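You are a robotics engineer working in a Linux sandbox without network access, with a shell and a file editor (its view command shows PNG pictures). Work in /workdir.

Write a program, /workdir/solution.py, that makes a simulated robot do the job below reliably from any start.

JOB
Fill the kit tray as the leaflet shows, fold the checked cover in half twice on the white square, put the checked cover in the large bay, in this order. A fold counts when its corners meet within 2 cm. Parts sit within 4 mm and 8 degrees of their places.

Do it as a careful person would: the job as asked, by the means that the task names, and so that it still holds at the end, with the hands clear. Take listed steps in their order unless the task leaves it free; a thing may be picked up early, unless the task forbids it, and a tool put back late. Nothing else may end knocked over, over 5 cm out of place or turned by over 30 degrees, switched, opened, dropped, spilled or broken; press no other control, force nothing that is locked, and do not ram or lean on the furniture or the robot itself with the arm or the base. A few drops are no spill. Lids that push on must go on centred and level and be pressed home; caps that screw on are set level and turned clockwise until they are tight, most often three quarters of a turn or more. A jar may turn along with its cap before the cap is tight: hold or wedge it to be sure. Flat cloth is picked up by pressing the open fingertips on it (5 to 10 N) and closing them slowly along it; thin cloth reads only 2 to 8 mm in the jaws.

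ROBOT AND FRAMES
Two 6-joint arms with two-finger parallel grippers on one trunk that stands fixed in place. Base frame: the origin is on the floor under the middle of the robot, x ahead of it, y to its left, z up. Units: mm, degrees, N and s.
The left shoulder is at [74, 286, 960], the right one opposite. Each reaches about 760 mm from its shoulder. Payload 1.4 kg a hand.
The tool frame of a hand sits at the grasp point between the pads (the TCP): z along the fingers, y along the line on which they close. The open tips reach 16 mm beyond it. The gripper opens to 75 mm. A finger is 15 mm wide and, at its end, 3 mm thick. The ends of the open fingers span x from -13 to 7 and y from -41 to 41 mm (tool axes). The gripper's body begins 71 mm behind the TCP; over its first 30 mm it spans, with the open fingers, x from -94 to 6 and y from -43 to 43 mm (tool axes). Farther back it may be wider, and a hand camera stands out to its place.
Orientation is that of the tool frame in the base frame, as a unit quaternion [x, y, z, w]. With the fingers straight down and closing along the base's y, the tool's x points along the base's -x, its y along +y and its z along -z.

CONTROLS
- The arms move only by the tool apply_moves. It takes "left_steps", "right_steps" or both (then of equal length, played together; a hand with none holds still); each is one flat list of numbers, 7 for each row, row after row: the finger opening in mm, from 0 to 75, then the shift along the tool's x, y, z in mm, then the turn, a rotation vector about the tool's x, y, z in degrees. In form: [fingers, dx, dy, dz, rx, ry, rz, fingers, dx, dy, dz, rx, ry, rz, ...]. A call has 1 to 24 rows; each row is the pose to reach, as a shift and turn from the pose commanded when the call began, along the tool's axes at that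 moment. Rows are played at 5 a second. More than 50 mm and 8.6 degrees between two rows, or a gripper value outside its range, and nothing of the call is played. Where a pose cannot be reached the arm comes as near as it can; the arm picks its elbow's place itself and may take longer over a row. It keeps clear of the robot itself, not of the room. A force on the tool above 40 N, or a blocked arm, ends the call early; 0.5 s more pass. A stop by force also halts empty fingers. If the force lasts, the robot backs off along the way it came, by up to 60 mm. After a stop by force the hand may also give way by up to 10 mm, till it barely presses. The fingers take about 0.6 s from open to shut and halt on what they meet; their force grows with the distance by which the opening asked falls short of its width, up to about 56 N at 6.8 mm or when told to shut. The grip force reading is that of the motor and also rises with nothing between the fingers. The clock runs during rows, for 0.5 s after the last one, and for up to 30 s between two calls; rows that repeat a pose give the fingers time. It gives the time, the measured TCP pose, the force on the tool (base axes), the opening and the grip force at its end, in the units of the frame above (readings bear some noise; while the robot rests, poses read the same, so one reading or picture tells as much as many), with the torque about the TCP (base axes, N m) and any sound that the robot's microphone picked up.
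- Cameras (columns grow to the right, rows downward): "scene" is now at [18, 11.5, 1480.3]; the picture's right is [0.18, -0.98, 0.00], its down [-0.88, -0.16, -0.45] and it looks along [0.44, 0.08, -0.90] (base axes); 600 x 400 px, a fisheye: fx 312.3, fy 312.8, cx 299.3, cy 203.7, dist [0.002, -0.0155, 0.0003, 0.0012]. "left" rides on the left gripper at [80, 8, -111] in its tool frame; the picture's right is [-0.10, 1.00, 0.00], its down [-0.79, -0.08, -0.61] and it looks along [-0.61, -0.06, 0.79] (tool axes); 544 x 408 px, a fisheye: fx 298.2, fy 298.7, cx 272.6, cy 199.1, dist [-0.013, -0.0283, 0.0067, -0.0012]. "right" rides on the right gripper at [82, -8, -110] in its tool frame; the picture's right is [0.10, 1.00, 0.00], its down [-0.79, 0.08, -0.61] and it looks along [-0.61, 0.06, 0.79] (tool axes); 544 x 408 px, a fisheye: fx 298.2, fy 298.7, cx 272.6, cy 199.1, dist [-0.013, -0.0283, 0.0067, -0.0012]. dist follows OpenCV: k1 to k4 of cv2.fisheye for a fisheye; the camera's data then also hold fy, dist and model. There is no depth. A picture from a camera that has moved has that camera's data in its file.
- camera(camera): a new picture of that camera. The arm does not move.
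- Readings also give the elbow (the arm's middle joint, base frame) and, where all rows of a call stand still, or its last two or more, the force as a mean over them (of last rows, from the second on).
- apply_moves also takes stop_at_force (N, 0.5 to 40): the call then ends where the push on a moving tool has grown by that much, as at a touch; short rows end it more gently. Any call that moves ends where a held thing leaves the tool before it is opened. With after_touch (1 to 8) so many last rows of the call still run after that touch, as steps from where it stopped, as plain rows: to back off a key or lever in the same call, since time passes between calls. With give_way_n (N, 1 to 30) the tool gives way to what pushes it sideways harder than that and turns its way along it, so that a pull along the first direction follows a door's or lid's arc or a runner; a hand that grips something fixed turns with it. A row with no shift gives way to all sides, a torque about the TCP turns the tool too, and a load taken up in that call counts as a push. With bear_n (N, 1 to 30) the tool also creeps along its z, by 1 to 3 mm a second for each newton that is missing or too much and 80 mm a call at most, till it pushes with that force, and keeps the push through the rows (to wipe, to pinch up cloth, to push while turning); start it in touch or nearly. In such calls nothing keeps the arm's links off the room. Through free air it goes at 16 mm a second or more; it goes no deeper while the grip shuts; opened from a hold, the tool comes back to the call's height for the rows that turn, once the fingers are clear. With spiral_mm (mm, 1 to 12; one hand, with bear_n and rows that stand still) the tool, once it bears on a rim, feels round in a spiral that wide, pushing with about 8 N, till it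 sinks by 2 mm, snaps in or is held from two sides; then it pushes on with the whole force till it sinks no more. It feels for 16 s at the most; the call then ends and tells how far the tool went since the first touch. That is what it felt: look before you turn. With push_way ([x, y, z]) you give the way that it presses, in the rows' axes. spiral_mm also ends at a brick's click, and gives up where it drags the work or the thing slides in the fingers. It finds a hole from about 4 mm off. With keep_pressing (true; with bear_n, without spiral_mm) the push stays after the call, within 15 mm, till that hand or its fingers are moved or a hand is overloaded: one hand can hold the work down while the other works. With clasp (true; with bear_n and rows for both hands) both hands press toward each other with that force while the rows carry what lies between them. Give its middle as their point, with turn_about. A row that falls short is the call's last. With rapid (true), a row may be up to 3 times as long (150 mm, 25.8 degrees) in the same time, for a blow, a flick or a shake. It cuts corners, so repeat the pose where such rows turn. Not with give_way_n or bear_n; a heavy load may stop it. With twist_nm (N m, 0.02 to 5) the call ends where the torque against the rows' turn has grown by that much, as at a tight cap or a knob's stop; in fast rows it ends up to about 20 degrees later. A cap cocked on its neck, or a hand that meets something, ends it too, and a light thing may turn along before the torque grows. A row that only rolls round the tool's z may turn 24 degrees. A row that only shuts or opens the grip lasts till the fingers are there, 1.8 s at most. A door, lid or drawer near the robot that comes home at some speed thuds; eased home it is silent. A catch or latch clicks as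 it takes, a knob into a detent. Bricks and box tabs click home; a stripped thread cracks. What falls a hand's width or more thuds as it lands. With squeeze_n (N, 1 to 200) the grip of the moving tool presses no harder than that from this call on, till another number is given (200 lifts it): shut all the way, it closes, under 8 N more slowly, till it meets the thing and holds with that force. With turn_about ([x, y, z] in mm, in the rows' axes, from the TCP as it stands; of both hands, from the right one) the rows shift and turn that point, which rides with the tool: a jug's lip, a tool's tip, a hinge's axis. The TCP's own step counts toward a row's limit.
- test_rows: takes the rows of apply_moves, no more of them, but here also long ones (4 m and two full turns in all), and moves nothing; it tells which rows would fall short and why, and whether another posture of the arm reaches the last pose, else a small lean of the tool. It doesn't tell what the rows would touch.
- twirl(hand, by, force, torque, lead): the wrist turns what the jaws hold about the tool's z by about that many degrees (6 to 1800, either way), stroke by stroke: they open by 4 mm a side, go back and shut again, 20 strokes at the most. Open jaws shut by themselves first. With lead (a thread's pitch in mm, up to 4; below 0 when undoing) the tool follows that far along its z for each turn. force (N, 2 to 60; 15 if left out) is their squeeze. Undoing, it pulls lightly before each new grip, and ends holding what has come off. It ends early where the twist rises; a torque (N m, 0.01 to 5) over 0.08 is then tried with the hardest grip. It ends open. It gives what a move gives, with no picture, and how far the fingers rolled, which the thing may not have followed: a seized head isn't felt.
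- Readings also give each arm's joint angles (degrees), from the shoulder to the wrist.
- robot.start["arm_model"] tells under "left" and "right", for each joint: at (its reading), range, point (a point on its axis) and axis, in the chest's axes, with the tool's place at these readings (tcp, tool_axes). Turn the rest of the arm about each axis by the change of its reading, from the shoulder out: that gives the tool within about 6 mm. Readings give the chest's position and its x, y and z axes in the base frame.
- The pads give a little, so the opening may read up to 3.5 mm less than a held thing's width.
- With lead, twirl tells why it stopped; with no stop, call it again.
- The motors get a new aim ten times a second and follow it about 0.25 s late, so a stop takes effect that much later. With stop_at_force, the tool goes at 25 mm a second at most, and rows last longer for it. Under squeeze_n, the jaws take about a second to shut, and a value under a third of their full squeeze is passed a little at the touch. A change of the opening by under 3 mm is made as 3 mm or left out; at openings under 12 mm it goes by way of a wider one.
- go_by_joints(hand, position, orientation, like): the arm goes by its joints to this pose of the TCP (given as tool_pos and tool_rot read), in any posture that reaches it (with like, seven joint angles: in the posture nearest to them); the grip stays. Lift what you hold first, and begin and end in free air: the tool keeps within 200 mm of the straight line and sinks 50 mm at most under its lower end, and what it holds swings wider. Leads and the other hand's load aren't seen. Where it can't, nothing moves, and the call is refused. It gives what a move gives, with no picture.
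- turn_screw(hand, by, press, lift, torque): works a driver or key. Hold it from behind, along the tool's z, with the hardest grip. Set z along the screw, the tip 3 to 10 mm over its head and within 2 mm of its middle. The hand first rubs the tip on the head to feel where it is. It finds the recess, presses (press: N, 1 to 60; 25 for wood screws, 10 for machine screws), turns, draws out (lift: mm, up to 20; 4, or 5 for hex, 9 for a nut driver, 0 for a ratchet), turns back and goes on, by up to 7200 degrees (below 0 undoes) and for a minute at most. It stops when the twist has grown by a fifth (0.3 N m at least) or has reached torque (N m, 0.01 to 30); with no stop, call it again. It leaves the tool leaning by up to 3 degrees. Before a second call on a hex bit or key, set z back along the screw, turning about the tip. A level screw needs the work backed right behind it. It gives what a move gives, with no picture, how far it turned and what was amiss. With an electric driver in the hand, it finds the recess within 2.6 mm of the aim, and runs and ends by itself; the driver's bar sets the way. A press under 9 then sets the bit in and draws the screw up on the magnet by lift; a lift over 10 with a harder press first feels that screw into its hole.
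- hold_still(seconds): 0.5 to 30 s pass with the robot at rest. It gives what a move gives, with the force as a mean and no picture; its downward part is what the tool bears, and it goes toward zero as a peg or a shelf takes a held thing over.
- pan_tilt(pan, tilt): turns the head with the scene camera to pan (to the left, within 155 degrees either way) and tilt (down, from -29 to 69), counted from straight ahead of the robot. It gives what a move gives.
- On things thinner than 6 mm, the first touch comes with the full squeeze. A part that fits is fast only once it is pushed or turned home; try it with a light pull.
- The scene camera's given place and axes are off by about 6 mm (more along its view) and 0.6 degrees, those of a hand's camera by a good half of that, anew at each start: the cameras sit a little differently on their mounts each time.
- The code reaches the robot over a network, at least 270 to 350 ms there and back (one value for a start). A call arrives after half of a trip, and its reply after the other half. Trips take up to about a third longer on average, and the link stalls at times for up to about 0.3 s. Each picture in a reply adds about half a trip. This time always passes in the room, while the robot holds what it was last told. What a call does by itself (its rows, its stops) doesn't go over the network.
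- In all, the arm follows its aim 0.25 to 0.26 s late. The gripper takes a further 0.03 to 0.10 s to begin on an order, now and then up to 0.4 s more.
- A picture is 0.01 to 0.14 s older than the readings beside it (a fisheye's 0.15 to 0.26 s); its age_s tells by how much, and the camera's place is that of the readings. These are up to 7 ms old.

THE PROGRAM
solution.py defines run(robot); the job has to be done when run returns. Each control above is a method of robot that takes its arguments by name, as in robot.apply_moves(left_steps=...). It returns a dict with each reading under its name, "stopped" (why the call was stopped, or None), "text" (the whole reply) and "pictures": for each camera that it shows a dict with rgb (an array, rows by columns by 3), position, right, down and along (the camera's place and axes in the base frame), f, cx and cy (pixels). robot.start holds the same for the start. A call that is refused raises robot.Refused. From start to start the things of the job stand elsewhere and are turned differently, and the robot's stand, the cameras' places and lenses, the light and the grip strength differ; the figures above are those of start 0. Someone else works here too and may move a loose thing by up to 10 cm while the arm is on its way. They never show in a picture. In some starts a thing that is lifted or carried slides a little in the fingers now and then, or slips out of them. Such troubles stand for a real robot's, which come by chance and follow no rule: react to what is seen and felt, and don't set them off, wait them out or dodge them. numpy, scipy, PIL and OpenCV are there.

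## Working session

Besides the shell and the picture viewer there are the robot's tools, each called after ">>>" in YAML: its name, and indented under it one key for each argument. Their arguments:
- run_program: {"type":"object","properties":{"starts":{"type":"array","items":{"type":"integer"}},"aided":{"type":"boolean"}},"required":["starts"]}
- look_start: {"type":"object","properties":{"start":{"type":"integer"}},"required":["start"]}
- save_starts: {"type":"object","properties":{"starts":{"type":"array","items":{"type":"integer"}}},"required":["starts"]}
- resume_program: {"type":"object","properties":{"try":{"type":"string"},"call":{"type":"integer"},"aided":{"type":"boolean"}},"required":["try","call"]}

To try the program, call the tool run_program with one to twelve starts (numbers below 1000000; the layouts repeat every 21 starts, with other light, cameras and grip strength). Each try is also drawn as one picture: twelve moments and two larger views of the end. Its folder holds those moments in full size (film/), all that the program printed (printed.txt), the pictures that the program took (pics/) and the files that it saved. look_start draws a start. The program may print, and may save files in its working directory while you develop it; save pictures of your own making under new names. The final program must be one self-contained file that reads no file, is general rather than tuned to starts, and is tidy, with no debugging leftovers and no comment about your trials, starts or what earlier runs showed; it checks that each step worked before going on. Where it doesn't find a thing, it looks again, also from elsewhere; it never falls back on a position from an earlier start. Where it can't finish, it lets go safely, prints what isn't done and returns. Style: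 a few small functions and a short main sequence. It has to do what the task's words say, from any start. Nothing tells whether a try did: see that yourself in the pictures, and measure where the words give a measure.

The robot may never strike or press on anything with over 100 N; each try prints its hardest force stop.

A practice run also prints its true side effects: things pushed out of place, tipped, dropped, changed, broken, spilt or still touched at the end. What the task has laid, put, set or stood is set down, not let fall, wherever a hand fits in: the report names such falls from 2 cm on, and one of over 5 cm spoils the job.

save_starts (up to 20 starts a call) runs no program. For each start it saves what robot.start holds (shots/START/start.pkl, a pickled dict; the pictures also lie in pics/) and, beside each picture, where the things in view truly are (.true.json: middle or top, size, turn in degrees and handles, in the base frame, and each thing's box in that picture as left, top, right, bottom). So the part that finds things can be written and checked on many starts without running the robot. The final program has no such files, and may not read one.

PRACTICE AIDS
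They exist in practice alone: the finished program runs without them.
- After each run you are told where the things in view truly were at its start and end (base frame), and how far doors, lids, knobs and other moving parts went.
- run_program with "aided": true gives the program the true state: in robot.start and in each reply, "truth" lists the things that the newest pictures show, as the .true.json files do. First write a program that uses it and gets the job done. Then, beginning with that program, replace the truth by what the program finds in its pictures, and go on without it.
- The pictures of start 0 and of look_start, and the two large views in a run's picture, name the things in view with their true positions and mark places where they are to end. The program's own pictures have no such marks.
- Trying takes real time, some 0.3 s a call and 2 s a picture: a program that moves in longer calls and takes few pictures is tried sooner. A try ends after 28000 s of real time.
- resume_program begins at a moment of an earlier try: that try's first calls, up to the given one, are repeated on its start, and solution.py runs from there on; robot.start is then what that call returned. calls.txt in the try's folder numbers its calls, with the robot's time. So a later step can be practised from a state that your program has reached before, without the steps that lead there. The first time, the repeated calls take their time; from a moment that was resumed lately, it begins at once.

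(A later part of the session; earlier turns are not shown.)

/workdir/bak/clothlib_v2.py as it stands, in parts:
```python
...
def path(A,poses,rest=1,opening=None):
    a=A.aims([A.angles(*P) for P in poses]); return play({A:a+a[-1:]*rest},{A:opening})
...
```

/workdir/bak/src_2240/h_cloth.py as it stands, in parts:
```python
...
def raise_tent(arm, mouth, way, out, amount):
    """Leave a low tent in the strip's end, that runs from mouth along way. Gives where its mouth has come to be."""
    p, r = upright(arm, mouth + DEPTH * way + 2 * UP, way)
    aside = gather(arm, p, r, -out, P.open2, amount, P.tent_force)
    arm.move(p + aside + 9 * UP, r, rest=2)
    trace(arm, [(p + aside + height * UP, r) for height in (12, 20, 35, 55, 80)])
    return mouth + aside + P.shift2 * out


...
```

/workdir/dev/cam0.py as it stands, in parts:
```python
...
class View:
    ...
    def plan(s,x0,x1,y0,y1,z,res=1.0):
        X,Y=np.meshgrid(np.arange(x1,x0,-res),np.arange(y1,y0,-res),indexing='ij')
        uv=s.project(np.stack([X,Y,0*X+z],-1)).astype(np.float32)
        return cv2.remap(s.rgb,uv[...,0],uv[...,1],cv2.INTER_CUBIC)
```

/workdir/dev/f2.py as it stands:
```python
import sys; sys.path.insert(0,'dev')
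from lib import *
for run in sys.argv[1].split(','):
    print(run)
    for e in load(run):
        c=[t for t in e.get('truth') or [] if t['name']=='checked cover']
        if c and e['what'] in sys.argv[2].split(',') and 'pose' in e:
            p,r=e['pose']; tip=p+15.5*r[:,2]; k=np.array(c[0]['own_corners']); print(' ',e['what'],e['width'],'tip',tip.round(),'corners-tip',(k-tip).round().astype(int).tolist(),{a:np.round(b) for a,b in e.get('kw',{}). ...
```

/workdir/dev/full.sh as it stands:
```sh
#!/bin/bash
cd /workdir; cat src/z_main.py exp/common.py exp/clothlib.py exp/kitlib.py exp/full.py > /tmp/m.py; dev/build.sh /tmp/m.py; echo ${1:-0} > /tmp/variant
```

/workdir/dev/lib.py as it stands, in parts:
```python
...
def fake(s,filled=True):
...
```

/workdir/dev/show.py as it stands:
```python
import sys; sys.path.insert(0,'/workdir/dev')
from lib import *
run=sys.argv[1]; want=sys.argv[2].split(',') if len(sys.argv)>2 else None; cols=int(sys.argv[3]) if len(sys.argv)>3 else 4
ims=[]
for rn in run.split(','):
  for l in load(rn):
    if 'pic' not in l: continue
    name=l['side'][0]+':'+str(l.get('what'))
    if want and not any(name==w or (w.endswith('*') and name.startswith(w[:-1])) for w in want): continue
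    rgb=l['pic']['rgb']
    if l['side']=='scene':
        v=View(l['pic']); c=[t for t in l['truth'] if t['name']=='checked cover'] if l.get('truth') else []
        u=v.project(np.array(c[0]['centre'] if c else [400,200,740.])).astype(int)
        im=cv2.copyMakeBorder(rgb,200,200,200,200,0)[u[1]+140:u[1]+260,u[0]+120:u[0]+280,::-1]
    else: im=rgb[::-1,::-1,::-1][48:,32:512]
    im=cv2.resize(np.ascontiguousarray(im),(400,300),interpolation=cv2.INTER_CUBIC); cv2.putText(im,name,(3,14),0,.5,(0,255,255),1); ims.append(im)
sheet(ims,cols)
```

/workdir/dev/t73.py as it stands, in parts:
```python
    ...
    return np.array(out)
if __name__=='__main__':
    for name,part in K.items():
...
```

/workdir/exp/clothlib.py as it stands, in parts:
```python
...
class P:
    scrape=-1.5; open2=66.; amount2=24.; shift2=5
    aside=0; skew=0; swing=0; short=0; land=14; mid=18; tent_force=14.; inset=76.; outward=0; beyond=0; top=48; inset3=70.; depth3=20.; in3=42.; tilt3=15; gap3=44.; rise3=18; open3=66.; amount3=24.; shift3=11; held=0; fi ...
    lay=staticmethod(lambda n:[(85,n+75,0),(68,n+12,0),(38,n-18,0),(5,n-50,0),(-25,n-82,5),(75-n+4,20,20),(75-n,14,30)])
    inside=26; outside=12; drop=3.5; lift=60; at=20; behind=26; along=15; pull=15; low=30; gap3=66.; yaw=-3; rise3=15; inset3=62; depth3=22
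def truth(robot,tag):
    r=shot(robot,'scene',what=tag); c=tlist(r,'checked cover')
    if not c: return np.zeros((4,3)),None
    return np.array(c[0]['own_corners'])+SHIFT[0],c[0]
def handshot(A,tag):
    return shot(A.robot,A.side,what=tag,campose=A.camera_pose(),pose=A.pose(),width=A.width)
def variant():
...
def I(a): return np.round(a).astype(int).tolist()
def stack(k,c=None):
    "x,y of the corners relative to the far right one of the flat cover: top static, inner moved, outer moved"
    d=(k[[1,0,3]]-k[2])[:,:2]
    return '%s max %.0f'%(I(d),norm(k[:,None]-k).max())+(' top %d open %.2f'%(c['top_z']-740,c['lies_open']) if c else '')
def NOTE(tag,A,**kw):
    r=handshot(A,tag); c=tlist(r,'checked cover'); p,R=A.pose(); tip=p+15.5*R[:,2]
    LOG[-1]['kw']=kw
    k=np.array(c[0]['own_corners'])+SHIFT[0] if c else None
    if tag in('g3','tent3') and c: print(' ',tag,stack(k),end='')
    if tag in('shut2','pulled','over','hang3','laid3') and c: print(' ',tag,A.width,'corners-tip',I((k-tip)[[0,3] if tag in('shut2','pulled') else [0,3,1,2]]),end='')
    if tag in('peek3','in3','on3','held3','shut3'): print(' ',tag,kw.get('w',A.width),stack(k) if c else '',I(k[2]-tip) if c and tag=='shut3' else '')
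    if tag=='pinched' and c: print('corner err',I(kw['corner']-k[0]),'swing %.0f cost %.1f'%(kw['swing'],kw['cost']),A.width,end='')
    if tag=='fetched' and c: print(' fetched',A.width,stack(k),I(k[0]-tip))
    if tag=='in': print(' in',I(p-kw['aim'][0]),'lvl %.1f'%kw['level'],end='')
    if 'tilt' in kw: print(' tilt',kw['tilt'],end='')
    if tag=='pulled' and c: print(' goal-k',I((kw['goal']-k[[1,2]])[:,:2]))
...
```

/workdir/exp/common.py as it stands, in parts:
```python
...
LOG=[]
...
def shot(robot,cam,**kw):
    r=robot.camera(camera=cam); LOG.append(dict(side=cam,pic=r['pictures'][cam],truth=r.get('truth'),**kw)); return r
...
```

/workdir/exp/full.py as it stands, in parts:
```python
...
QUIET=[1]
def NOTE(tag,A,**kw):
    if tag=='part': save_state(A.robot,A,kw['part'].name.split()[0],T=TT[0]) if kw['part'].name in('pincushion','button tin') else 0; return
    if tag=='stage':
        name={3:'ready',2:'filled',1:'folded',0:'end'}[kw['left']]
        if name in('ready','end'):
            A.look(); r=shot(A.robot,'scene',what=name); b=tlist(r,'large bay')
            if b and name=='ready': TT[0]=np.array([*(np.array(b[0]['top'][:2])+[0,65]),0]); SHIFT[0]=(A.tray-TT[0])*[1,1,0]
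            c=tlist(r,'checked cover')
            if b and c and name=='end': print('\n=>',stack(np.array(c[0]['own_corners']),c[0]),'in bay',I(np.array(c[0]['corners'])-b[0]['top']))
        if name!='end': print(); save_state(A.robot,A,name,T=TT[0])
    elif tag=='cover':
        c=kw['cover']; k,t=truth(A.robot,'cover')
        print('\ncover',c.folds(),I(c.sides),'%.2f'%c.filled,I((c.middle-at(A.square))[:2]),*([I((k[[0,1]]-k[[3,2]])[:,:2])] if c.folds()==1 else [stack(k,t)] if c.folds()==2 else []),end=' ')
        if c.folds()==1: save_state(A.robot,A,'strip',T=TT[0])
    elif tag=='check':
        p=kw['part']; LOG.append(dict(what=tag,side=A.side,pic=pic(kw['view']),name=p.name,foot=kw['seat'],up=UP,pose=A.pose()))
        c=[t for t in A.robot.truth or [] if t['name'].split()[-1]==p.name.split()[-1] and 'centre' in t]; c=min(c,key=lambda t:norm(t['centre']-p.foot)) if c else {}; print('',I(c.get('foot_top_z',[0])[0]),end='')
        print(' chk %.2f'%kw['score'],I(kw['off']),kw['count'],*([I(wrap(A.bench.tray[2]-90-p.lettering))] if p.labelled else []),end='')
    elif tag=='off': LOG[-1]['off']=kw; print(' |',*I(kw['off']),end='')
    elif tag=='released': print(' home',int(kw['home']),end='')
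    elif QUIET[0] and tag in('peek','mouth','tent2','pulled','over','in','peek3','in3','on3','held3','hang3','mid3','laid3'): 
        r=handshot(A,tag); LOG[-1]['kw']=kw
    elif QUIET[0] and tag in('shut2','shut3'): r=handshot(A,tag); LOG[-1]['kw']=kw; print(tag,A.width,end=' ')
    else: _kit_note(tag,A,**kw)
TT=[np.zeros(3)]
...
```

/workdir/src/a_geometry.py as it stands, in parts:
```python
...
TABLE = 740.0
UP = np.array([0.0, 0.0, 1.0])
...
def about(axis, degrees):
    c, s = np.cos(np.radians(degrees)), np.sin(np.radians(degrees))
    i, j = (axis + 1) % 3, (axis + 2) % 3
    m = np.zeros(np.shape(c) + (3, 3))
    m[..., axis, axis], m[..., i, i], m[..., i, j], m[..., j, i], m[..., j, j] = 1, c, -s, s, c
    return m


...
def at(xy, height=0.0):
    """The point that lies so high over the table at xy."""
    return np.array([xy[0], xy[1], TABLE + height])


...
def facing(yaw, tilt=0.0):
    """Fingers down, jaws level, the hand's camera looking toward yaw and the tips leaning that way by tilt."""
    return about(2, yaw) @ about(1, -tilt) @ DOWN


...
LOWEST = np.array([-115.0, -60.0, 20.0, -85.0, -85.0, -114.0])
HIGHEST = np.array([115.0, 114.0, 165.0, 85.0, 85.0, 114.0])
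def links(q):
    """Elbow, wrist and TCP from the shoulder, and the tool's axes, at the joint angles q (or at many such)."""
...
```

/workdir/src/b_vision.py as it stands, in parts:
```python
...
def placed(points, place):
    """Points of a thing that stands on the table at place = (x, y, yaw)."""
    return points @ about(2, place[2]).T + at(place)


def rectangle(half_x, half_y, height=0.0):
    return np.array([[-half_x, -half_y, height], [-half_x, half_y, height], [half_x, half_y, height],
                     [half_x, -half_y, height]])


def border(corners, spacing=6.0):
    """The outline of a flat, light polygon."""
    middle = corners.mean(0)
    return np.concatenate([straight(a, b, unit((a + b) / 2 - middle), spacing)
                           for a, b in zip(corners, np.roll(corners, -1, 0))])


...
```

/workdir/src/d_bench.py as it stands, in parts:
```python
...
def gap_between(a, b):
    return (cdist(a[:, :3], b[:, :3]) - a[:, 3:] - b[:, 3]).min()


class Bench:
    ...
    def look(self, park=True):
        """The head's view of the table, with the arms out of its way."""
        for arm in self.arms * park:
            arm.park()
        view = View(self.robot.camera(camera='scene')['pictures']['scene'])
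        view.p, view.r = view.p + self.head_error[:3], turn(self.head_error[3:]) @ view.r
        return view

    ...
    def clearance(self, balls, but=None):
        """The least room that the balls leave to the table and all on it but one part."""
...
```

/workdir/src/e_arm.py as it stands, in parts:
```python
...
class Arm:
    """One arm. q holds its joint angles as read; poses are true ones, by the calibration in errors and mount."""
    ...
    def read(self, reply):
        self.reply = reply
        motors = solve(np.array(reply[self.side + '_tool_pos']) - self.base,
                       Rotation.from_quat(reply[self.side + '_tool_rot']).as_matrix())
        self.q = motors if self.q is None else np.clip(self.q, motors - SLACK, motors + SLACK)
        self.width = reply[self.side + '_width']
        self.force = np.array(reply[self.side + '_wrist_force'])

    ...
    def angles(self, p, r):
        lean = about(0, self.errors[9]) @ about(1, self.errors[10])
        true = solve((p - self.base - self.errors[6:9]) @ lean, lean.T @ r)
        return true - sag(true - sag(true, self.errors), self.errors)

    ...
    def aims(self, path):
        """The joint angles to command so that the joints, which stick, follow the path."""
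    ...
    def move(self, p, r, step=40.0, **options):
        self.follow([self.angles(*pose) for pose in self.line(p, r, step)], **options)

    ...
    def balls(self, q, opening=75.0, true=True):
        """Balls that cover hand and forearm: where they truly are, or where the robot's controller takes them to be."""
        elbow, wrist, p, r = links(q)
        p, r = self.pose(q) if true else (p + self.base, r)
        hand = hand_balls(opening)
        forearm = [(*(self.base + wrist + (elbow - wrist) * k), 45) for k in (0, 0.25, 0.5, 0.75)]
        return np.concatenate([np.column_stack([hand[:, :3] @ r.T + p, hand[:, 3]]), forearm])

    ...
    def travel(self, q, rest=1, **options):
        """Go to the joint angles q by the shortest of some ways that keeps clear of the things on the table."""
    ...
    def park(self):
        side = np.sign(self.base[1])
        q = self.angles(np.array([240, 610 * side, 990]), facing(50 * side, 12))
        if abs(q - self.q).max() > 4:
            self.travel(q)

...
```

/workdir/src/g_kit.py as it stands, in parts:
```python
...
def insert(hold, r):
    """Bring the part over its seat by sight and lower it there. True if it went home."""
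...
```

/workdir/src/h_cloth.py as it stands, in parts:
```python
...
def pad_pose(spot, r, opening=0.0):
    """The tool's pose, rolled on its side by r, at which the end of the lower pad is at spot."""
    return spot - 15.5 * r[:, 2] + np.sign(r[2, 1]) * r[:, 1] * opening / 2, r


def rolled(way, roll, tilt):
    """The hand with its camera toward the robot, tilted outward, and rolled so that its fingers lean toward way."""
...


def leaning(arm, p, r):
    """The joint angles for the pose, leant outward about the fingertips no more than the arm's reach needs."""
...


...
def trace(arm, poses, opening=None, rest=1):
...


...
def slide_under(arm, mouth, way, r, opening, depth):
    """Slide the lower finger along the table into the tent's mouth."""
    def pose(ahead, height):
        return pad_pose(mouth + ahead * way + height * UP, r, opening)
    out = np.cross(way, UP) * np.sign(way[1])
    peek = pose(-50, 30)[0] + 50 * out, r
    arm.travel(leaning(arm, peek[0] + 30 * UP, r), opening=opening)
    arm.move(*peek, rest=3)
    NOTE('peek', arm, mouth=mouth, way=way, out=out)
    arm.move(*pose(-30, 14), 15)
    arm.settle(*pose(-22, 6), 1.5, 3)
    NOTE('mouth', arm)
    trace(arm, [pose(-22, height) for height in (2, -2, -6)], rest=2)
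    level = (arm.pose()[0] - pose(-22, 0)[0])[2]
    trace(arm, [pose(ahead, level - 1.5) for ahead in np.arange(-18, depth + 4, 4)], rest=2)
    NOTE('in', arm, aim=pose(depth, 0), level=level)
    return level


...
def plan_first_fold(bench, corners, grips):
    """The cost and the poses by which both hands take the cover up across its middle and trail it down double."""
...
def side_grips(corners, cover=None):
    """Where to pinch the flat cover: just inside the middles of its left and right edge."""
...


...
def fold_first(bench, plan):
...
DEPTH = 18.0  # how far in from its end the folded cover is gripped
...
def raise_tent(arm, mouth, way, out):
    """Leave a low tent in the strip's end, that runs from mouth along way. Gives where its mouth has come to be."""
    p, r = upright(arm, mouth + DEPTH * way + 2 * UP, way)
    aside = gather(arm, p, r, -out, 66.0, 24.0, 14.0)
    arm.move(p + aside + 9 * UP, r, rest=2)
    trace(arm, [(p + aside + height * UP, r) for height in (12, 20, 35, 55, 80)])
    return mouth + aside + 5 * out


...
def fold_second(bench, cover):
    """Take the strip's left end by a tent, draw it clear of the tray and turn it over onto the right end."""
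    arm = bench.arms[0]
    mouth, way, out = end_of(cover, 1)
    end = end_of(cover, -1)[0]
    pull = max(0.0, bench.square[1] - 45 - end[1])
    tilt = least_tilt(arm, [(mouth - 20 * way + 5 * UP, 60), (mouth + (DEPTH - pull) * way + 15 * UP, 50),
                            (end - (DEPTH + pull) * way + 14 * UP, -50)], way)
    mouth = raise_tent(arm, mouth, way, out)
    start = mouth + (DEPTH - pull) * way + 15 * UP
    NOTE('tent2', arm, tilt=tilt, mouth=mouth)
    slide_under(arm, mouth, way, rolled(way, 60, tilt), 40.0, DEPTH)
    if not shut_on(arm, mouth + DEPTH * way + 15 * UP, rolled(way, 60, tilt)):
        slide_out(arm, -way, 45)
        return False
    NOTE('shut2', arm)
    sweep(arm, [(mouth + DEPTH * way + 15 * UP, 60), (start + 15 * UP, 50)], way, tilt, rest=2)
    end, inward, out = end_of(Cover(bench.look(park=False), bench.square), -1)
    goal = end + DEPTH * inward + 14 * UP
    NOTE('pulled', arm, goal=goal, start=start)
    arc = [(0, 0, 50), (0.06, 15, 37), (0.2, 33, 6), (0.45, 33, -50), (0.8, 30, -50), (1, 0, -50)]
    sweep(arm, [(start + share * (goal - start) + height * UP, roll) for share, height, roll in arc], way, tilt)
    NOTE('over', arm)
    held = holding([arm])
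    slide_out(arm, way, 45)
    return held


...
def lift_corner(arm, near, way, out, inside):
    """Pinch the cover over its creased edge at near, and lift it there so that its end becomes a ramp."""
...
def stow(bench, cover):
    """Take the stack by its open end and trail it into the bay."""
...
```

View /workdir/m.png

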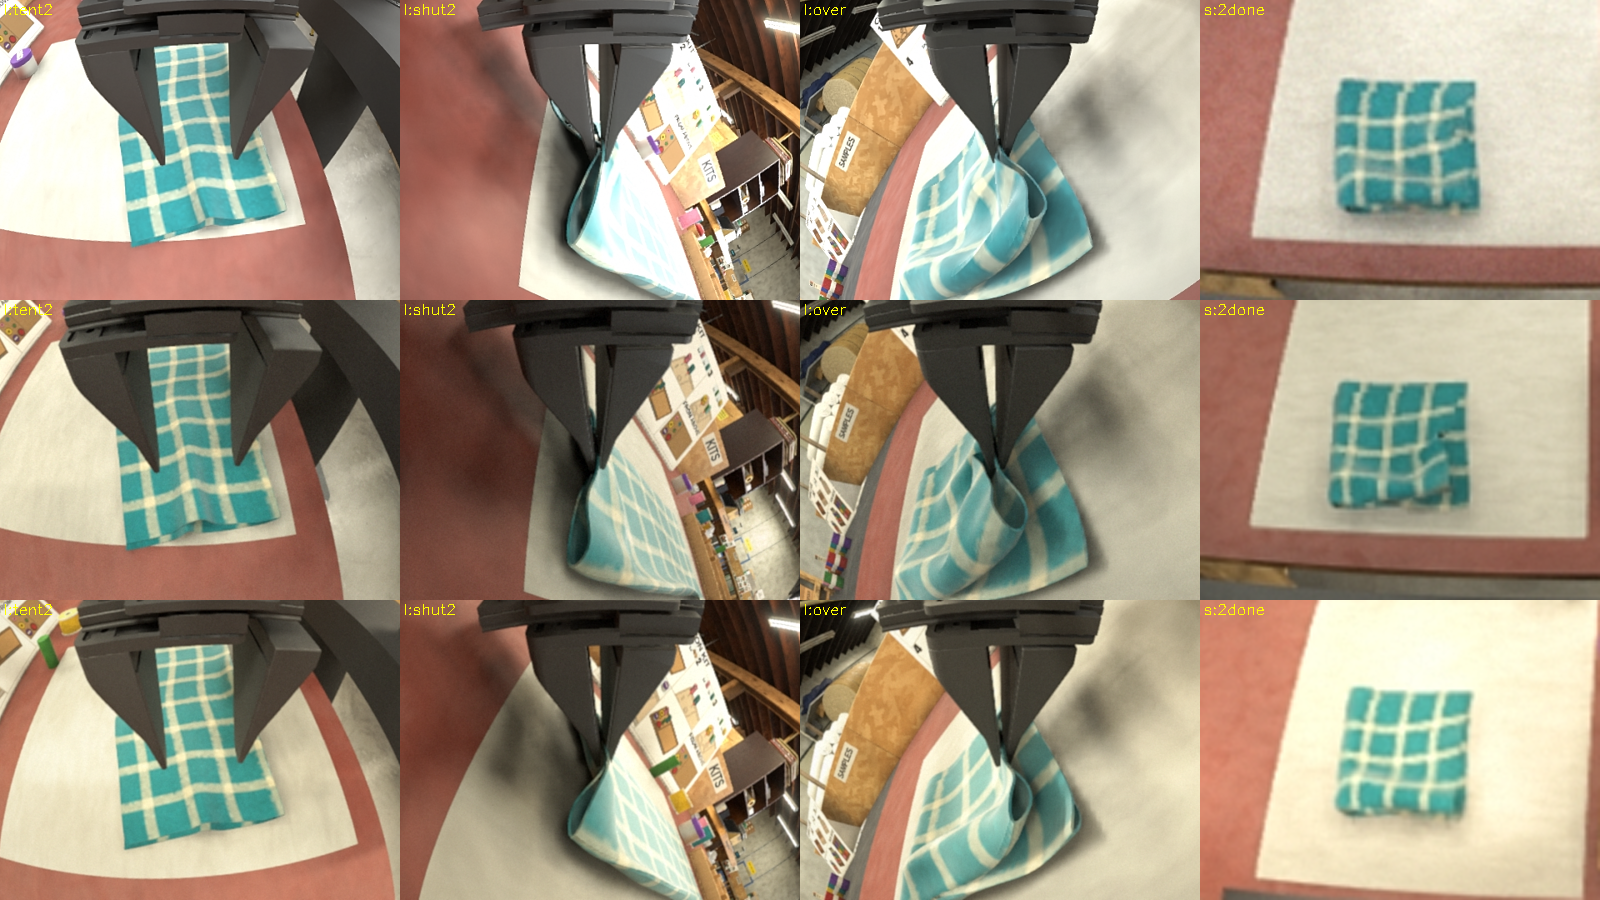

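```bash
cd /workdir; cat > dev/kin.py <<'E'
"kinematic dry run of the cloth moves"
import sys,inspect; sys.path.insert(0,'dev')
exec(open('/workdir/exp/clothlib.py').read().split('def truth')[0])
import lib; from lib import *
G=lib.__dict__; G['P']=P
REC={}
def fplay(aims,openings,**o):
    names=[x.function for x in inspect.stack()[1:8]]; tag=next((n for n in names if n not in('follow','move','trace','settle','play','fplay','carry','travel')),'?')+('/t' if 'travel' in names else '')
    n=len(next(iter(aims.values())))
    for k in range(n):
        for A,rows in aims.items():
            op=openings.get(A)
            if op is not None: A.opening=float(op[min(k,len(op)-1)] if np.ndim(op) else op)
            A.q=np.array(rows[k]); A.width=max(3.,A.opening); A.sent=links(A.q)[2:]
        for A in aims:
            b=A.balls(A.q,round(A.opening)); b=b[b[:,2]-b[:,3]>TABLE+9]
            posts=b.copy(); O=[B for B in A.bench.arms if B is not A][0]
            lim=np.minimum(A.q-LOWEST,HIGHEST-A.q); x,y,z,rad=A.balls(A.q,true=False).T
            body=(np.minimum(np.max([x-172,z-862,abs(y)-465],0),np.hypot(x-60,abs(y)-300)-60)-rad).min()
            R=REC.setdefault(A.side[0]+':'+tag,[99,0,99,99,99,0])
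            if lim.min()<R[0]: R[0],R[1]=lim.min(),lim.argmin()+1
            room=min(A.bench.clearance(b[b[:,1]<A.bench.tray[1]+200]) if (b[:,1]<A.bench.tray[1]+200).any() else 99,A.bench.clearance(b[b[:,0]>A.bench.leaflet[0]-130]) if (b[:,0]>A.bench.leaflet[0]-130).any() else 99)
            R[2]=min(R[2],room); R[3]=min(R[3],gap_between(A.balls(A.q,round(A.opening)),O.balls(O.q,round(O.opening)))); R[4]=min(R[4],body); R[5]=max(R[5],abs(A.q[4]))
    for A in aims: A.reply=dict(stopped=None)
    return dict(stopped=None)
G['play']=fplay; Arm.friction=lambda s,q,w:0*q; Arm.reset_aim=lambda s:None; G['strain']=lambda q,f:0*q
class Poly(Cover):
    def __init__(s,middle,hx,hy,yaw=0):
        s.corners=placed(rectangle(hx,hy),[*middle[:2],yaw])[::-1]; s.outline=border(s.corners,1.5)[:,0]; s.middle=at(middle); s.sides=np.sort([2*hx,2*hy]); s.filled=1
def report(tag,keep=lambda k,R:R[0]<0 or R[2]<8 or R[3]<8 or R[4]<0):
    print(tag,'; '.join('%s lim %.0f(j%d) room %.0f apart %.0f body %.0f side %.0f'%(k,*R) for k,R in REC.items() if keep(k,R))); REC.clear()
def scene(s):
    b,arms,k,Ly=fake(s)
    for A in arms: A.unsure=False; A.q=A.angles(np.array([240,610*np.sign(A.base[1]),990]),facing(50*np.sign(A.base[1]),12))
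    b.look=lambda park=True:[A.park() for A in arms*park]
    return b,k
if __name__=='__main__':
  for s in eval(sys.argv[1]):
    b,k=scene(s); cost,plan=plan_first_fold(b,k*[1,1,0]+TABLE*UP,side_grips(k*[1,1,0]+TABLE*UP))
    print('==',s,b.square[:2],'leaflet',b.leaflet[:2],'cost %.1f'%cost)
    if not plan: continue
    fold_first(b,plan); b.look(); report(' f1')
    mid=np.mean([v[-1][0] for v in plan.values()],0)+[68,0,0]; strip=Poly(mid,75,152)
    pull=max(0,b.square[1]-45-(mid[1]-152)); G['Cover']=lambda *a:Poly(mid+[0,pull,0],75,152)
    fold_second(b,strip); b.look(); report(' f2 mid %s'%mid[:2].round())
    stow(b,Poly(mid+[0,pull-76,0],76,76)); b.look(); report(' stow')
E
time python3 dev/kin.py '(0,1,3,7,11,2,14)'
```

```text
== 0 [435. 140.] leaflet [765.  50.] cost 0.4
 f1 l:let_go lim 23(j3) room 99 apart 69 body -23 side 0; l:park/t lim 15(j4) room 99 apart 81 body -19 side 2
 f2 mid [365. 160.] 
 stow l:hover/t lim 18(j4) room 99 apart 99 body -0 side 17; l:let_go lim 26(j3) room 99 apart 34 body -26 side 18; l:park/t lim 15(j4) room 99 apart 67 body -22 side 17
== 1 [435. 190.] leaflet [765. 100.] cost 1.1
 f1 l:let_go lim 26(j3) room 99 apart 69 body -10 side 0; l:park/t lim 15(j4) room 99 apart 82 body -6 side 2
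 f2 mid [365. 210.] l:slide_under lim -10(j4) room 99 apart 99 body 61 side 51
 stow l:hover/t lim 18(j4) room 99 apart 99 body -21 side 20; l:press lim 19(j3) room 99 apart 99 body -12 side 20; l:lift_corner lim 23(j3) room 99 apart 99 body -7 side 21; r:take_stack lim 42(j4) room 24 apart 2 body 27 side 32; l:take_stack lim 21(j3) room 99 apart 5 body -6 side 21; l:let_go lim 21(j3) room 99 apart 27 body -48 side 20; l:park/t lim 15(j4) room 99 apart 64 body -43 side 20
== 3 [385. 240.] leaflet [727. 176.] cost 4.2
 f1 
 f2 mid [365. 260.] l:slide_under lim -6(j4) room 99 apart 99 body 35 side 55
 stow l:hover/t lim 18(j4) room 99 apart 99 body -33 side 23; l:press lim 16(j3) room 99 apart 99 body -23 side 23; l:lift_corner lim 21(j3) room 99 apart 99 body -18 side 23; l:take_stack lim 19(j3) room 99 apart 14 body -17 side 23; l:let_go lim 19(j3) room 99 apart 34 body -60 side 23; l:park/t lim 15(j4) room 99 apart 71 body -53 side 22
== 7 [385. 240.] leaflet [715. 150.] cost 1.4
 f1 
 f2 mid [365. 260.] l:slide_under lim -6(j4) room 99 apart 99 body 35 side 55
 stow l:hover/t lim 18(j4) room 99 apart 99 body -33 side 23; l:press lim 16(j3) room 99 apart 99 body -23 side 23; l:lift_corner lim 21(j3) room 99 apart 99 body -18 side 23; l:take_stack lim 19(j3) room 99 apart 14 body -17 side 23; l:let_go lim 19(j3) room 99 apart 34 body -60 side 23; l:park/t lim 15(j4) room 99 apart 71 body -53 side 22
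== 11 [335. 240.] leaflet [597. 212.] cost 1.7
 f1 l:let_go lim 23(j3) room 99 apart 69 body -22 side 0; l:park/t lim 15(j4) room 99 apart 83 body -16 side 2
 f2 mid [325. 260.] l:raise_tent lim 13(j6) room 99 apart 99 body -3 side 0; l:slide_under lim -7(j4) room 99 apart 99 body 3 side 50
 stow l:hover/t lim 12(j3) room 99 apart 99 body -74 side 22; l:press lim 7(j3) room 99 apart 99 body -63 side 22; l:gather lim 7(j3) room 99 apart 99 body -20 side 23; l:lift_corner lim 11(j3) room 99 apart 99 body -58 side 23; l:take_stack lim 10(j3) room 99 apart 14 body -57 side 23; l:let_go lim 10(j3) room 99 apart 34 body -103 side 22; l:park/t lim 15(j4) room 99 apart 68 body -95 side 21; r:sweep lim 4(j3) room 18 apart 99 body -5 side 31; r:stow lim 12(j4) room 13 apart 99 body -5 side 30
== 2 [385. 290.] leaflet [738. 162.] cost 2.1
 f1 
 f2 mid [364. 312.] l:slide_under lim -3(j4) room 99 apart 99 body 16 side 59
 stow l:hover/t lim 17(j4) room 99 apart 99 body -34 side 25; l:press lim 16(j3) room 99 apart 99 body -24 side 25; l:lift_corner lim 21(j3) room 99 apart 99 body -18 side 25; l:take_stack lim 19(j3) room 99 apart 14 body -18 side 25; l:let_go lim 19(j3) room 99 apart 34 body -60 side 25; l:park/t lim 15(j4) room 99 apart 71 body -54 side 24
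== 14 [385. 240.] leaflet [715. 150.] cost 1.0
 f1 
 f2 mid [365. 260.] l:slide_under lim -6(j4) room 99 apart 99 body 35 side 55
 stow l:hover/t lim 18(j4) room 99 apart 99 body -33 side 23; l:press lim 16(j3) room 99 apart 99 body -23 side 23; l:lift_corner lim 21(j3) room 99 apart 99 body -18 side 23; l:take_stack lim 19(j3) room 99 apart 14 body -17 side 23; l:let_go lim 19(j3) room 99 apart 34 body -60 side 23; l:park/t lim 15(j4) room 99 apart 71 body -53 side 22
real	0m42.272s
user	0m42.152s
sys	0m0.198s
```

```bash
cd /workdir; python3 - <<'E'
def sub(f,a,b,n=1):
    s=open(f).read(); assert s.count(a)>=1,(f,a); open(f,'w').write(s.replace(a,b,n))
f='src/h_cloth.py'
sub(f,'''    out = np.cross(way, UP) * np.sign(way[1])
    peek = pose(-50, 30)[0] + 50 * out, r
    arm.travel(leaning(arm, peek[0] + 30 * UP, r), opening=opening)
    arm.move(*peek, rest=3)
    NOTE('peek', arm, mouth=mouth, way=way, out=out)
    arm.move(*pose(-30, 14), 15)
''','''    arm.travel(leaning(arm, *pose(-30, 50)), opening=opening)
    trace(arm, [pose(-30, height) for height in (38, 26, 14)])
''')
sub(f,"    NOTE('mouth', arm)\n","")
sub(f,"mouth + aside + 5 * out","mouth + aside + P.shift2 * out")
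sub(f,"goal = end + DEPTH * inward + 14 * UP","goal = end + DEPTH * inward + P.outward * out + P.land * UP")
sub(f,'''    arc = [(0, 0, 50), (0.06, 15, 37), (0.2, 33, 6), (0.45, 33, -50), (0.8, 30, -50), (1, 0, -50)]
''','''    arc = P.arc
''')
sub('exp/clothlib.py',"    inside=26;","    shift2=0; outward=8; arc=[(0, 0, 50), (0.06, 15, 37), (0.2, 33, 6), (0.45, 33, -50), (0.8, 30, -50), (1, 0, -50)]\n    inside=26;")
sub('exp/common.py',"return shot(A.robot,A.side,what=tag,campose","return shot(A.robot,A.side,what=tag,qs=[B.q for B in A.bench.arms],force=A.force,apart=gap_between(*[B.balls(B.q,round(B.width)) for B in A.bench.arms]),campose") if 'campose' in open('exp/common.py').read() else sub('exp/clothlib.py',"return shot(A.robot,A.side,what=tag,campose","return shot(A.robot,A.side,what=tag,qs=[B.q for B in A.bench.arms],force=A.force,apart=gap_between(*[B.balls(B.q,round(B.width)) for B in A.bench.arms]),campose")
sub('exp/full.py',"r=handshot(A,tag); LOG[-1]['kw']=kw\n","r=handshot(A,tag); LOG[-1]['kw']=kw\n        if tag in('peek3','in3','on3'): print(tag,'F',I(A.force),'gap %.0f'%LOG[-1]['apart'],*([I(A.q)] if tag=='in3' else []),end=' ')\n")
sub('exp/full.py',"('peek','mouth','tent2','pulled','over','in','peek3','in3','on3','held3','hang3','mid3','laid3'): ","('mid3','in'): pass\n    elif QUIET[0] and tag in('tent2','pulled','over','peek3','in3','on3','held3','hang3','laid3'):")
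E
dev/full.sh; echo "[('128_start7','strip',4,{})]" > /tmp/resume
```

```text
1875 solution.py
```

>>> resume_program:
  try: "128_start7"
  call: 353
  aided: true

```text
start 7: the program ran to its end; ended at 917 s after 72 calls; force stops 2, the hardest at 41 N; side effects: none; picture: runs/129_start7/film.png
truly, at the start (base frame, mm): thread spool middle [545.0, -240.0, 768.0], turned 30.0 degrees; thread spool middle [466.0, -67.0, 768.0], turned -92.0 degrees; braid reel middle [522.0, -318.0, 760.0], turned -162.0 degrees; needle tube middle [520.0, -160.0, 769.0], turned -40.0 degrees; button tin middle [519.0, 18.0, 760.0], turned -72.0 degrees; pincushion middle [534.0, -73.0, 763.0], turned 84.0 degrees; checked cover middle [419.0, 254.0, 741.0], its own corners [[271.0, 419.0, 741.0], [255.0, 118.0, 742.0], [557.0, 95.0, 741.0], [574.0, 397.0, 741.0]], 100% lying open; white square top [385.0, 240.0, 740.0], turned -90.0 degrees; large bay top [325.0, -190.0, 745.0], turned -90.0 degrees; kit tray middle [325.0, -125.0, 758.0], turned -90.0 degrees
truly, at the end (base frame, mm): thread spool middle [390.0, -59.0, 773.0], turned 69.0 degrees; thread spool middle [388.0, 3.0, 773.0], turned -64.0 degrees; pincushion middle [260.0, -60.0, 767.0], turned 124.0 degrees; checked cover middle [311.0, -70.0, 780.0], its own corners [[378.0, -253.0, 746.0], [357.0, 23.0, 778.0], [342.0, 84.0, 741.0], [381.0, -40.0, 779.0]], 41% lying open; white square top [385.0, 240.0, 740.0], turned -90.0 degrees; large bay top [325.0, -190.0, 745.0], turned -90.0 degrees

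cover 1 [150, 306] 0.86 [-22, 24] [[1, 7], [-9, 6]]  [strip@4]shut2 2.6 
cover 2 [152, 159] 0.86 [-16, 29] [[-9, 6], [-8, -2], [-5, -1]] max 14 top 35 open 0.27 
 [folded@33]peek3 F [0, -2, 0] gap 38 ## 50 stow>take_stack>trace>follow>play stopped in row 7 (right hand): the force on the tool passed its limit at 40 N (the reading []
in3 F [-1, -2, 3] gap 3 [56, 55, 111, -48, -3, -73] ## 52 stow_cover>stow>take_stack>carry>play stopped in row 6 (right hand): the force on the tool passed its limit at 41 N (the reading []
on3 F [-2, -6, 4] gap 3 shut3 1.8 
=> [[15, -61], [36, -337], [39, -124]] max 339 top 71 open 0.41 in bay [[17, 274, -4], [-105, 230, 27], [10, -62, 9], [53, -63, 1]]
calls 72
```

```bash
cd /workdir; python3 dev/f2.py 129_start7 shut2,pulled,over,peek3,in3,on3,held3,shut3,hang3,laid3; rm -f m.png; python3 dev/show.py 129_start7 'l:tent2,l:shut2,l:over,s:cover,r:peek3,r:in3,r:on3,r:held3,r:shut3,r:laid3,s:end' 4
```

```text
129_start7
  shut2 2.6 tip [348. 385. 755.] corners-tip [[50, 37, -14], [73, -264, -14], [82, -270, -13], [62, 32, -10]] {}
  pulled 2.6 tip [348. 467. 771.] corners-tip [[48, 39, -18], [77, -259, -30], [86, -264, -29], [61, 36, -7]] {'goal': array([364., 217., 754.])}
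  over 2.6 tip [365. 216. 754.] corners-tip [[53, 4, 32], [60, -15, -13], [69, -21, -12], [63, -22, 1]] {}
  peek3 66.4 tip [367. 152. 787.] corners-tip [[32, 38, -42], [32, 43, -46], [42, 37, -45], [37, 38, -43]] {'mouth': array([348., 191., 740.])}
  in3 66.2 tip [355. 197. 774.] corners-tip [[42, -7, -29], [41, -1, -33], [51, -8, -33], [46, -6, -31]] {}
  on3 66.2 tip [355. 199. 774.] corners-tip [[39, -8, -29], [40, -3, -33], [49, -9, -32], [44, -8, -30]] {}
  held3 1.8 tip [361. 213. 752.] corners-tip [[27, -19, 9], [31, -15, -11], [40, -22, -10], [35, -20, -8]] {}
  shut3 1.8 tip [361. 213. 752.] corners-tip [[28, -20, 8], [34, -16, -11], [44, -22, -10], [39, -20, -8]] {'tilt': np.int64(32)}
  hang3 1.8 tip [361. 264. 958.] corners-tip [[21, -15, 21], [34, -68, -217], [44, -74, -217], [55, -18, -198]] {}
  laid3 1.8 tip [ 348. -248.  759.] corners-tip [[31, -5, -1], [9, 271, 19], [-6, 332, -18], [33, 209, 21]] {'tilt': np.int64(0)}
```

View /workdir/m.png

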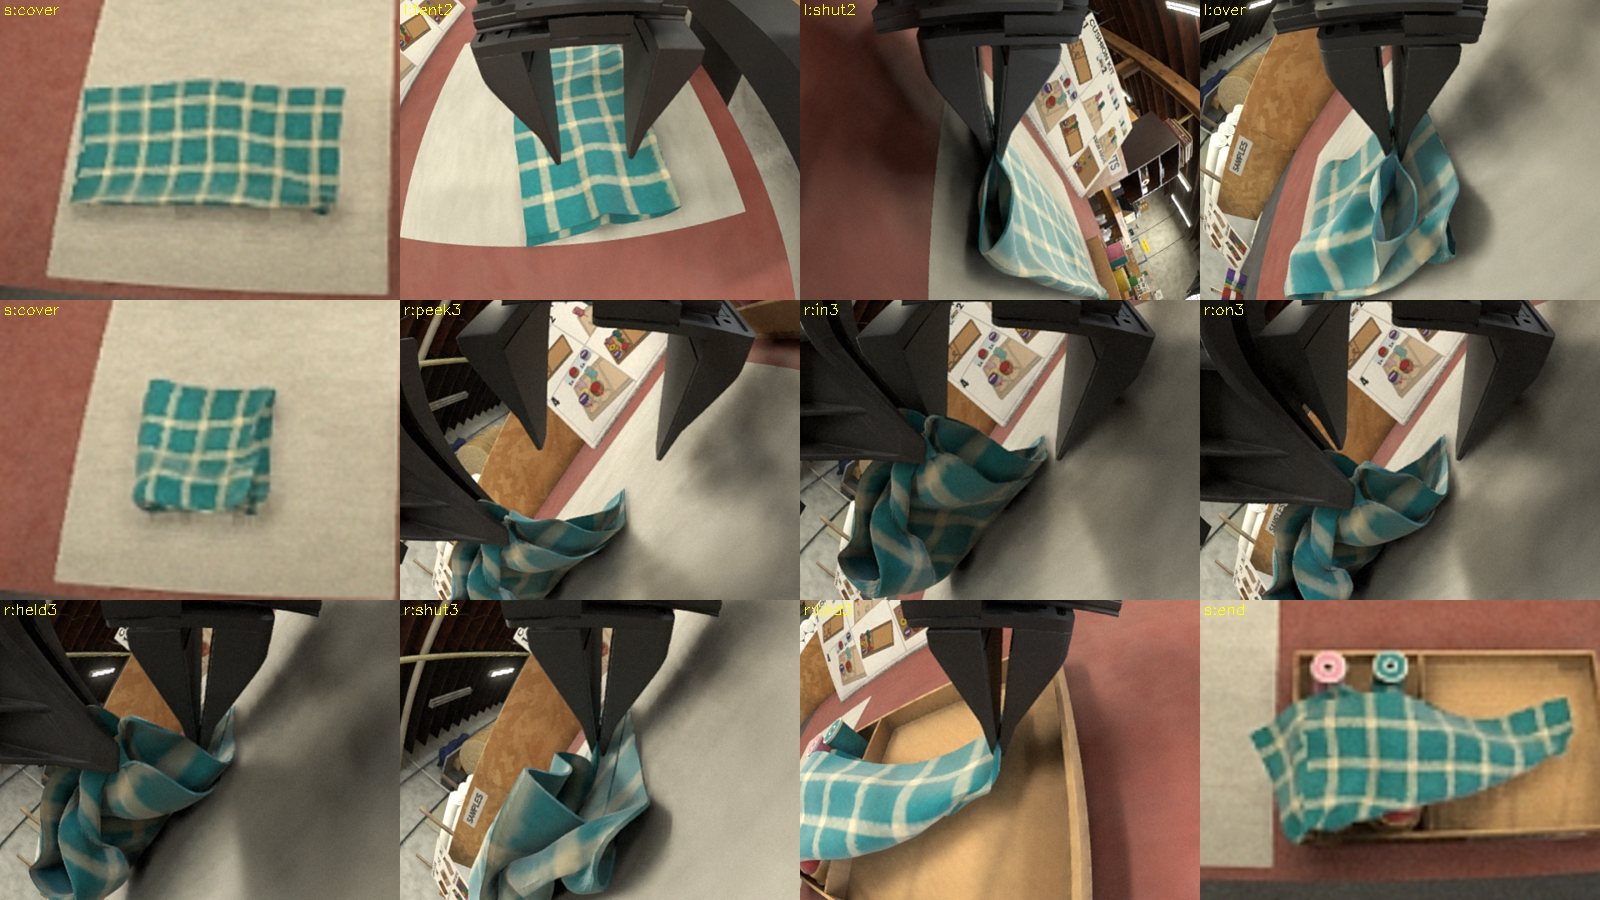

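```bash
cd /workdir; cat > dev/t77.py <<'E'
import sys; sys.path.insert(0,'dev')
from kin import *
for s,x in ((0,365),(1,365),(7,365),(7,400),(2,365),(11,325)):
    b,k=scene(s); L,R=b.arms; way=np.array([0,1.,0]); out=np.array([1.,0,0]); end=b.square[1]-50
    near=at([x-76,end+20]); p,r=lift_corner(L,near,way,out,26); Lb=L.balls(L.q,4); print(s,b.square[:2],x,'left q',L.q.round())
    for yaw in (-15,0,15):
      row=[]
      for tilt in (-8,0,8,16):
        w=about(2,yaw)@way; hand=rolled(w,60,tilt); g=near+56*out+2*way
        qs=[R.angles(*pad_pose(g+a*w+3*UP,hand,60)) for a in (-44,-30,-15,0)]
        row.append('t%d gap %2.0f j6 %4.0f j4 %3.0f j3 %3.0f rm %2.0f'%(tilt,min(gap_between(Lb,R.balls(q,60)) for q in qs),min(q[5] for q in qs),qs[-1][3],qs[-1][2],min(b.clearance(B[B[:,2]-B[:,3]>TABLE+22]) for B in [R.balls(q,60) for q in qs])))
      print('  yaw',yaw,' | '.join(row))
E
python3 dev/t77.py
```

```text
0 [435. 140.] 365 left q [-34.  11. 133.  18. -18. -55.]
  yaw -15 t-8 gap 14 j6  -69 j4 -36 j3 112 rm 16 | t0 gap  7 j6  -72 j4 -44 j3 118 rm 20 | t8 gap  3 j6  -75 j4 -51 j3 123 rm 17 | t16 gap  2 j6  -77 j4 -56 j3 127 rm 21
  yaw 0 t-8 gap 17 j6  -53 j4 -14 j3  98 rm 19 | t0 gap 14 j6  -59 j4 -28 j3 107 rm 23 | t8 gap  4 j6  -63 j4 -39 j3 115 rm 22 | t16 gap  3 j6  -67 j4 -48 j3 121 rm 22
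  yaw 15 t-8 gap 17 j6  -30 j4  17 j3  76 rm 22 | t0 gap 14 j6  -40 j4  -3 j3  91 rm 23 | t8 gap 10 j6  -48 j4 -20 j3 102 rm 22 | t16 gap  4 j6  -54 j4 -34 j3 111 rm 22
1 [435. 190.] 365 left q [-25.   7. 137.  20. -20. -64.]
  yaw -15 t-8 gap 14 j6  -72 j4 -32 j3 102 rm 16 | t0 gap  7 j6  -75 j4 -39 j3 108 rm 20 | t8 gap  3 j6  -77 j4 -45 j3 113 rm 17 | t16 gap  2 j6  -79 j4 -49 j3 116 rm 21
  yaw 0 t-8 gap 17 j6  -58 j4 -13 j3  87 rm 19 | t0 gap 14 j6  -63 j4 -25 j3  97 rm 23 | t8 gap  4 j6  -67 j4 -35 j3 105 rm 22 | t16 gap  3 j6  -69 j4 -43 j3 111 rm 22
  yaw 15 t-8 gap 17 j6  -38 j4  17 j3  64 rm 22 | t0 gap 14 j6  -46 j4  -2 j3  80 rm 23 | t8 gap 10 j6  -53 j4 -18 j3  92 rm 22 | t16 gap  4 j6  -58 j4 -31 j3 102 rm 22
7 [385. 240.] 365 left q [-14.   4. 140.  24. -23. -75.]
  yaw -15 t-8 gap 14 j6  -75 j4 -27 j3  90 rm 11 | t0 gap  7 j6  -78 j4 -33 j3  97 rm 20 | t8 gap  3 j6  -80 j4 -38 j3 101 rm 21 | t16 gap  2 j6  -81 j4 -42 j3 104 rm 22
  yaw 0 t-8 gap 17 j6  -62 j4  -9 j3  74 rm 19 | t0 gap 14 j6  -66 j4 -20 j3  85 rm 14 | t8 gap  4 j6  -69 j4 -29 j3  93 rm 16 | t16 gap  3 j6  -72 j4 -37 j3  99 rm 22
  yaw 15 t-8 gap 17 j6  -43 j4  22 j3  45 rm 22 | t0 gap 14 j6  -51 j4   1 j3  66 rm 24 | t8 gap 10 j6  -57 j4 -14 j3  80 rm 22 | t16 gap  4 j6  -61 j4 -26 j3  89 rm 17
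7 [385. 240.] 400 left q [-12.  11. 132.  26. -23. -77.]
  yaw -15 t-8 gap 14 j6  -73 j4 -20 j3  81 rm 10 | t0 gap  7 j6  -76 j4 -28 j3  89 rm 10 | t8 gap  3 j6  -78 j4 -33 j3  94 rm 17 | t16 gap  2 j6  -79 j4 -38 j3  98 rm 17
  yaw 0 t-8 gap 17 j6  -59 j4   0 j3  62 rm 22 | t0 gap 14 j6  -64 j4 -13 j3  75 rm 22 | t8 gap  4 j6  -67 j4 -23 j3  85 rm 14 | t16 gap  3 j6  -70 j4 -32 j3  92 rm 13
  yaw 15 t-8 gap 10 j6  -40 j4  42 j3  14 rm 22 | t0 gap 14 j6  -48 j4  12 j3  51 rm 24 | t8 gap 10 j6  -54 j4  -6 j3  68 rm 22 | t16 gap  4 j6  -59 j4 -19 j3  80 rm 22
2 [385. 290.] 365 left q [ -2.   4. 140.  30. -25. -88.]
  yaw -15 t-8 gap 14 j6  -78 j4 -20 j3  75 rm 11 | t0 gap  7 j6  -80 j4 -26 j3  82 rm 20 | t8 gap  3 j6  -81 j4 -30 j3  87 rm 21 | t16 gap  2 j6  -83 j4 -33 j3  90 rm 22
  yaw 0 t-8 gap 17 j6  -65 j4  -1 j3  56 rm 19 | t0 gap 14 j6  -69 j4 -13 j3  69 rm 14 | t8 gap  4 j6  -71 j4 -22 j3  78 rm 16 | t16 gap  3 j6  -73 j4 -29 j3  85 rm 22
  yaw 15 t-8 gap  6 j6  -48 j4  35 j3  14 rm 22 | t0 gap 14 j6  -55 j4  10 j3  44 rm 24 | t8 gap 10 j6  -59 j4  -7 j3  63 rm 22 | t16 gap  4 j6  -63 j4 -19 j3  74 rm 17
11 [335. 240.] 325 left q [-17.  -4. 149.  23. -22. -72.]
  yaw -15 t-8 gap 14 j6  -78 j4 -33 j3  99 rm  9 | t0 gap  7 j6  -80 j4 -39 j3 104 rm 16 | t8 gap  3 j6  -82 j4 -43 j3 108 rm 20 | t16 gap  2 j6  -83 j4 -45 j3 111 rm 22
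  yaw 0 t-8 gap 17 j6  -65 j4 -17 j3  86 rm 22 | t0 gap 14 j6  -69 j4 -27 j3  94 rm 15 | t8 gap  4 j6  -72 j4 -35 j3 101 rm 14 | t16 gap  3 j6  -74 j4 -42 j3 106 rm 18
  yaw 15 t-8 gap 17 j6  -48 j4   8 j3  64 rm 22 | t0 gap 14 j6  -54 j4  -8 j3  79 rm 24 | t8 gap 10 j6  -59 j4 -22 j3  90 rm 22 | t16 gap  4 j6  -63 j4 -32 j3  98 rm 18
```

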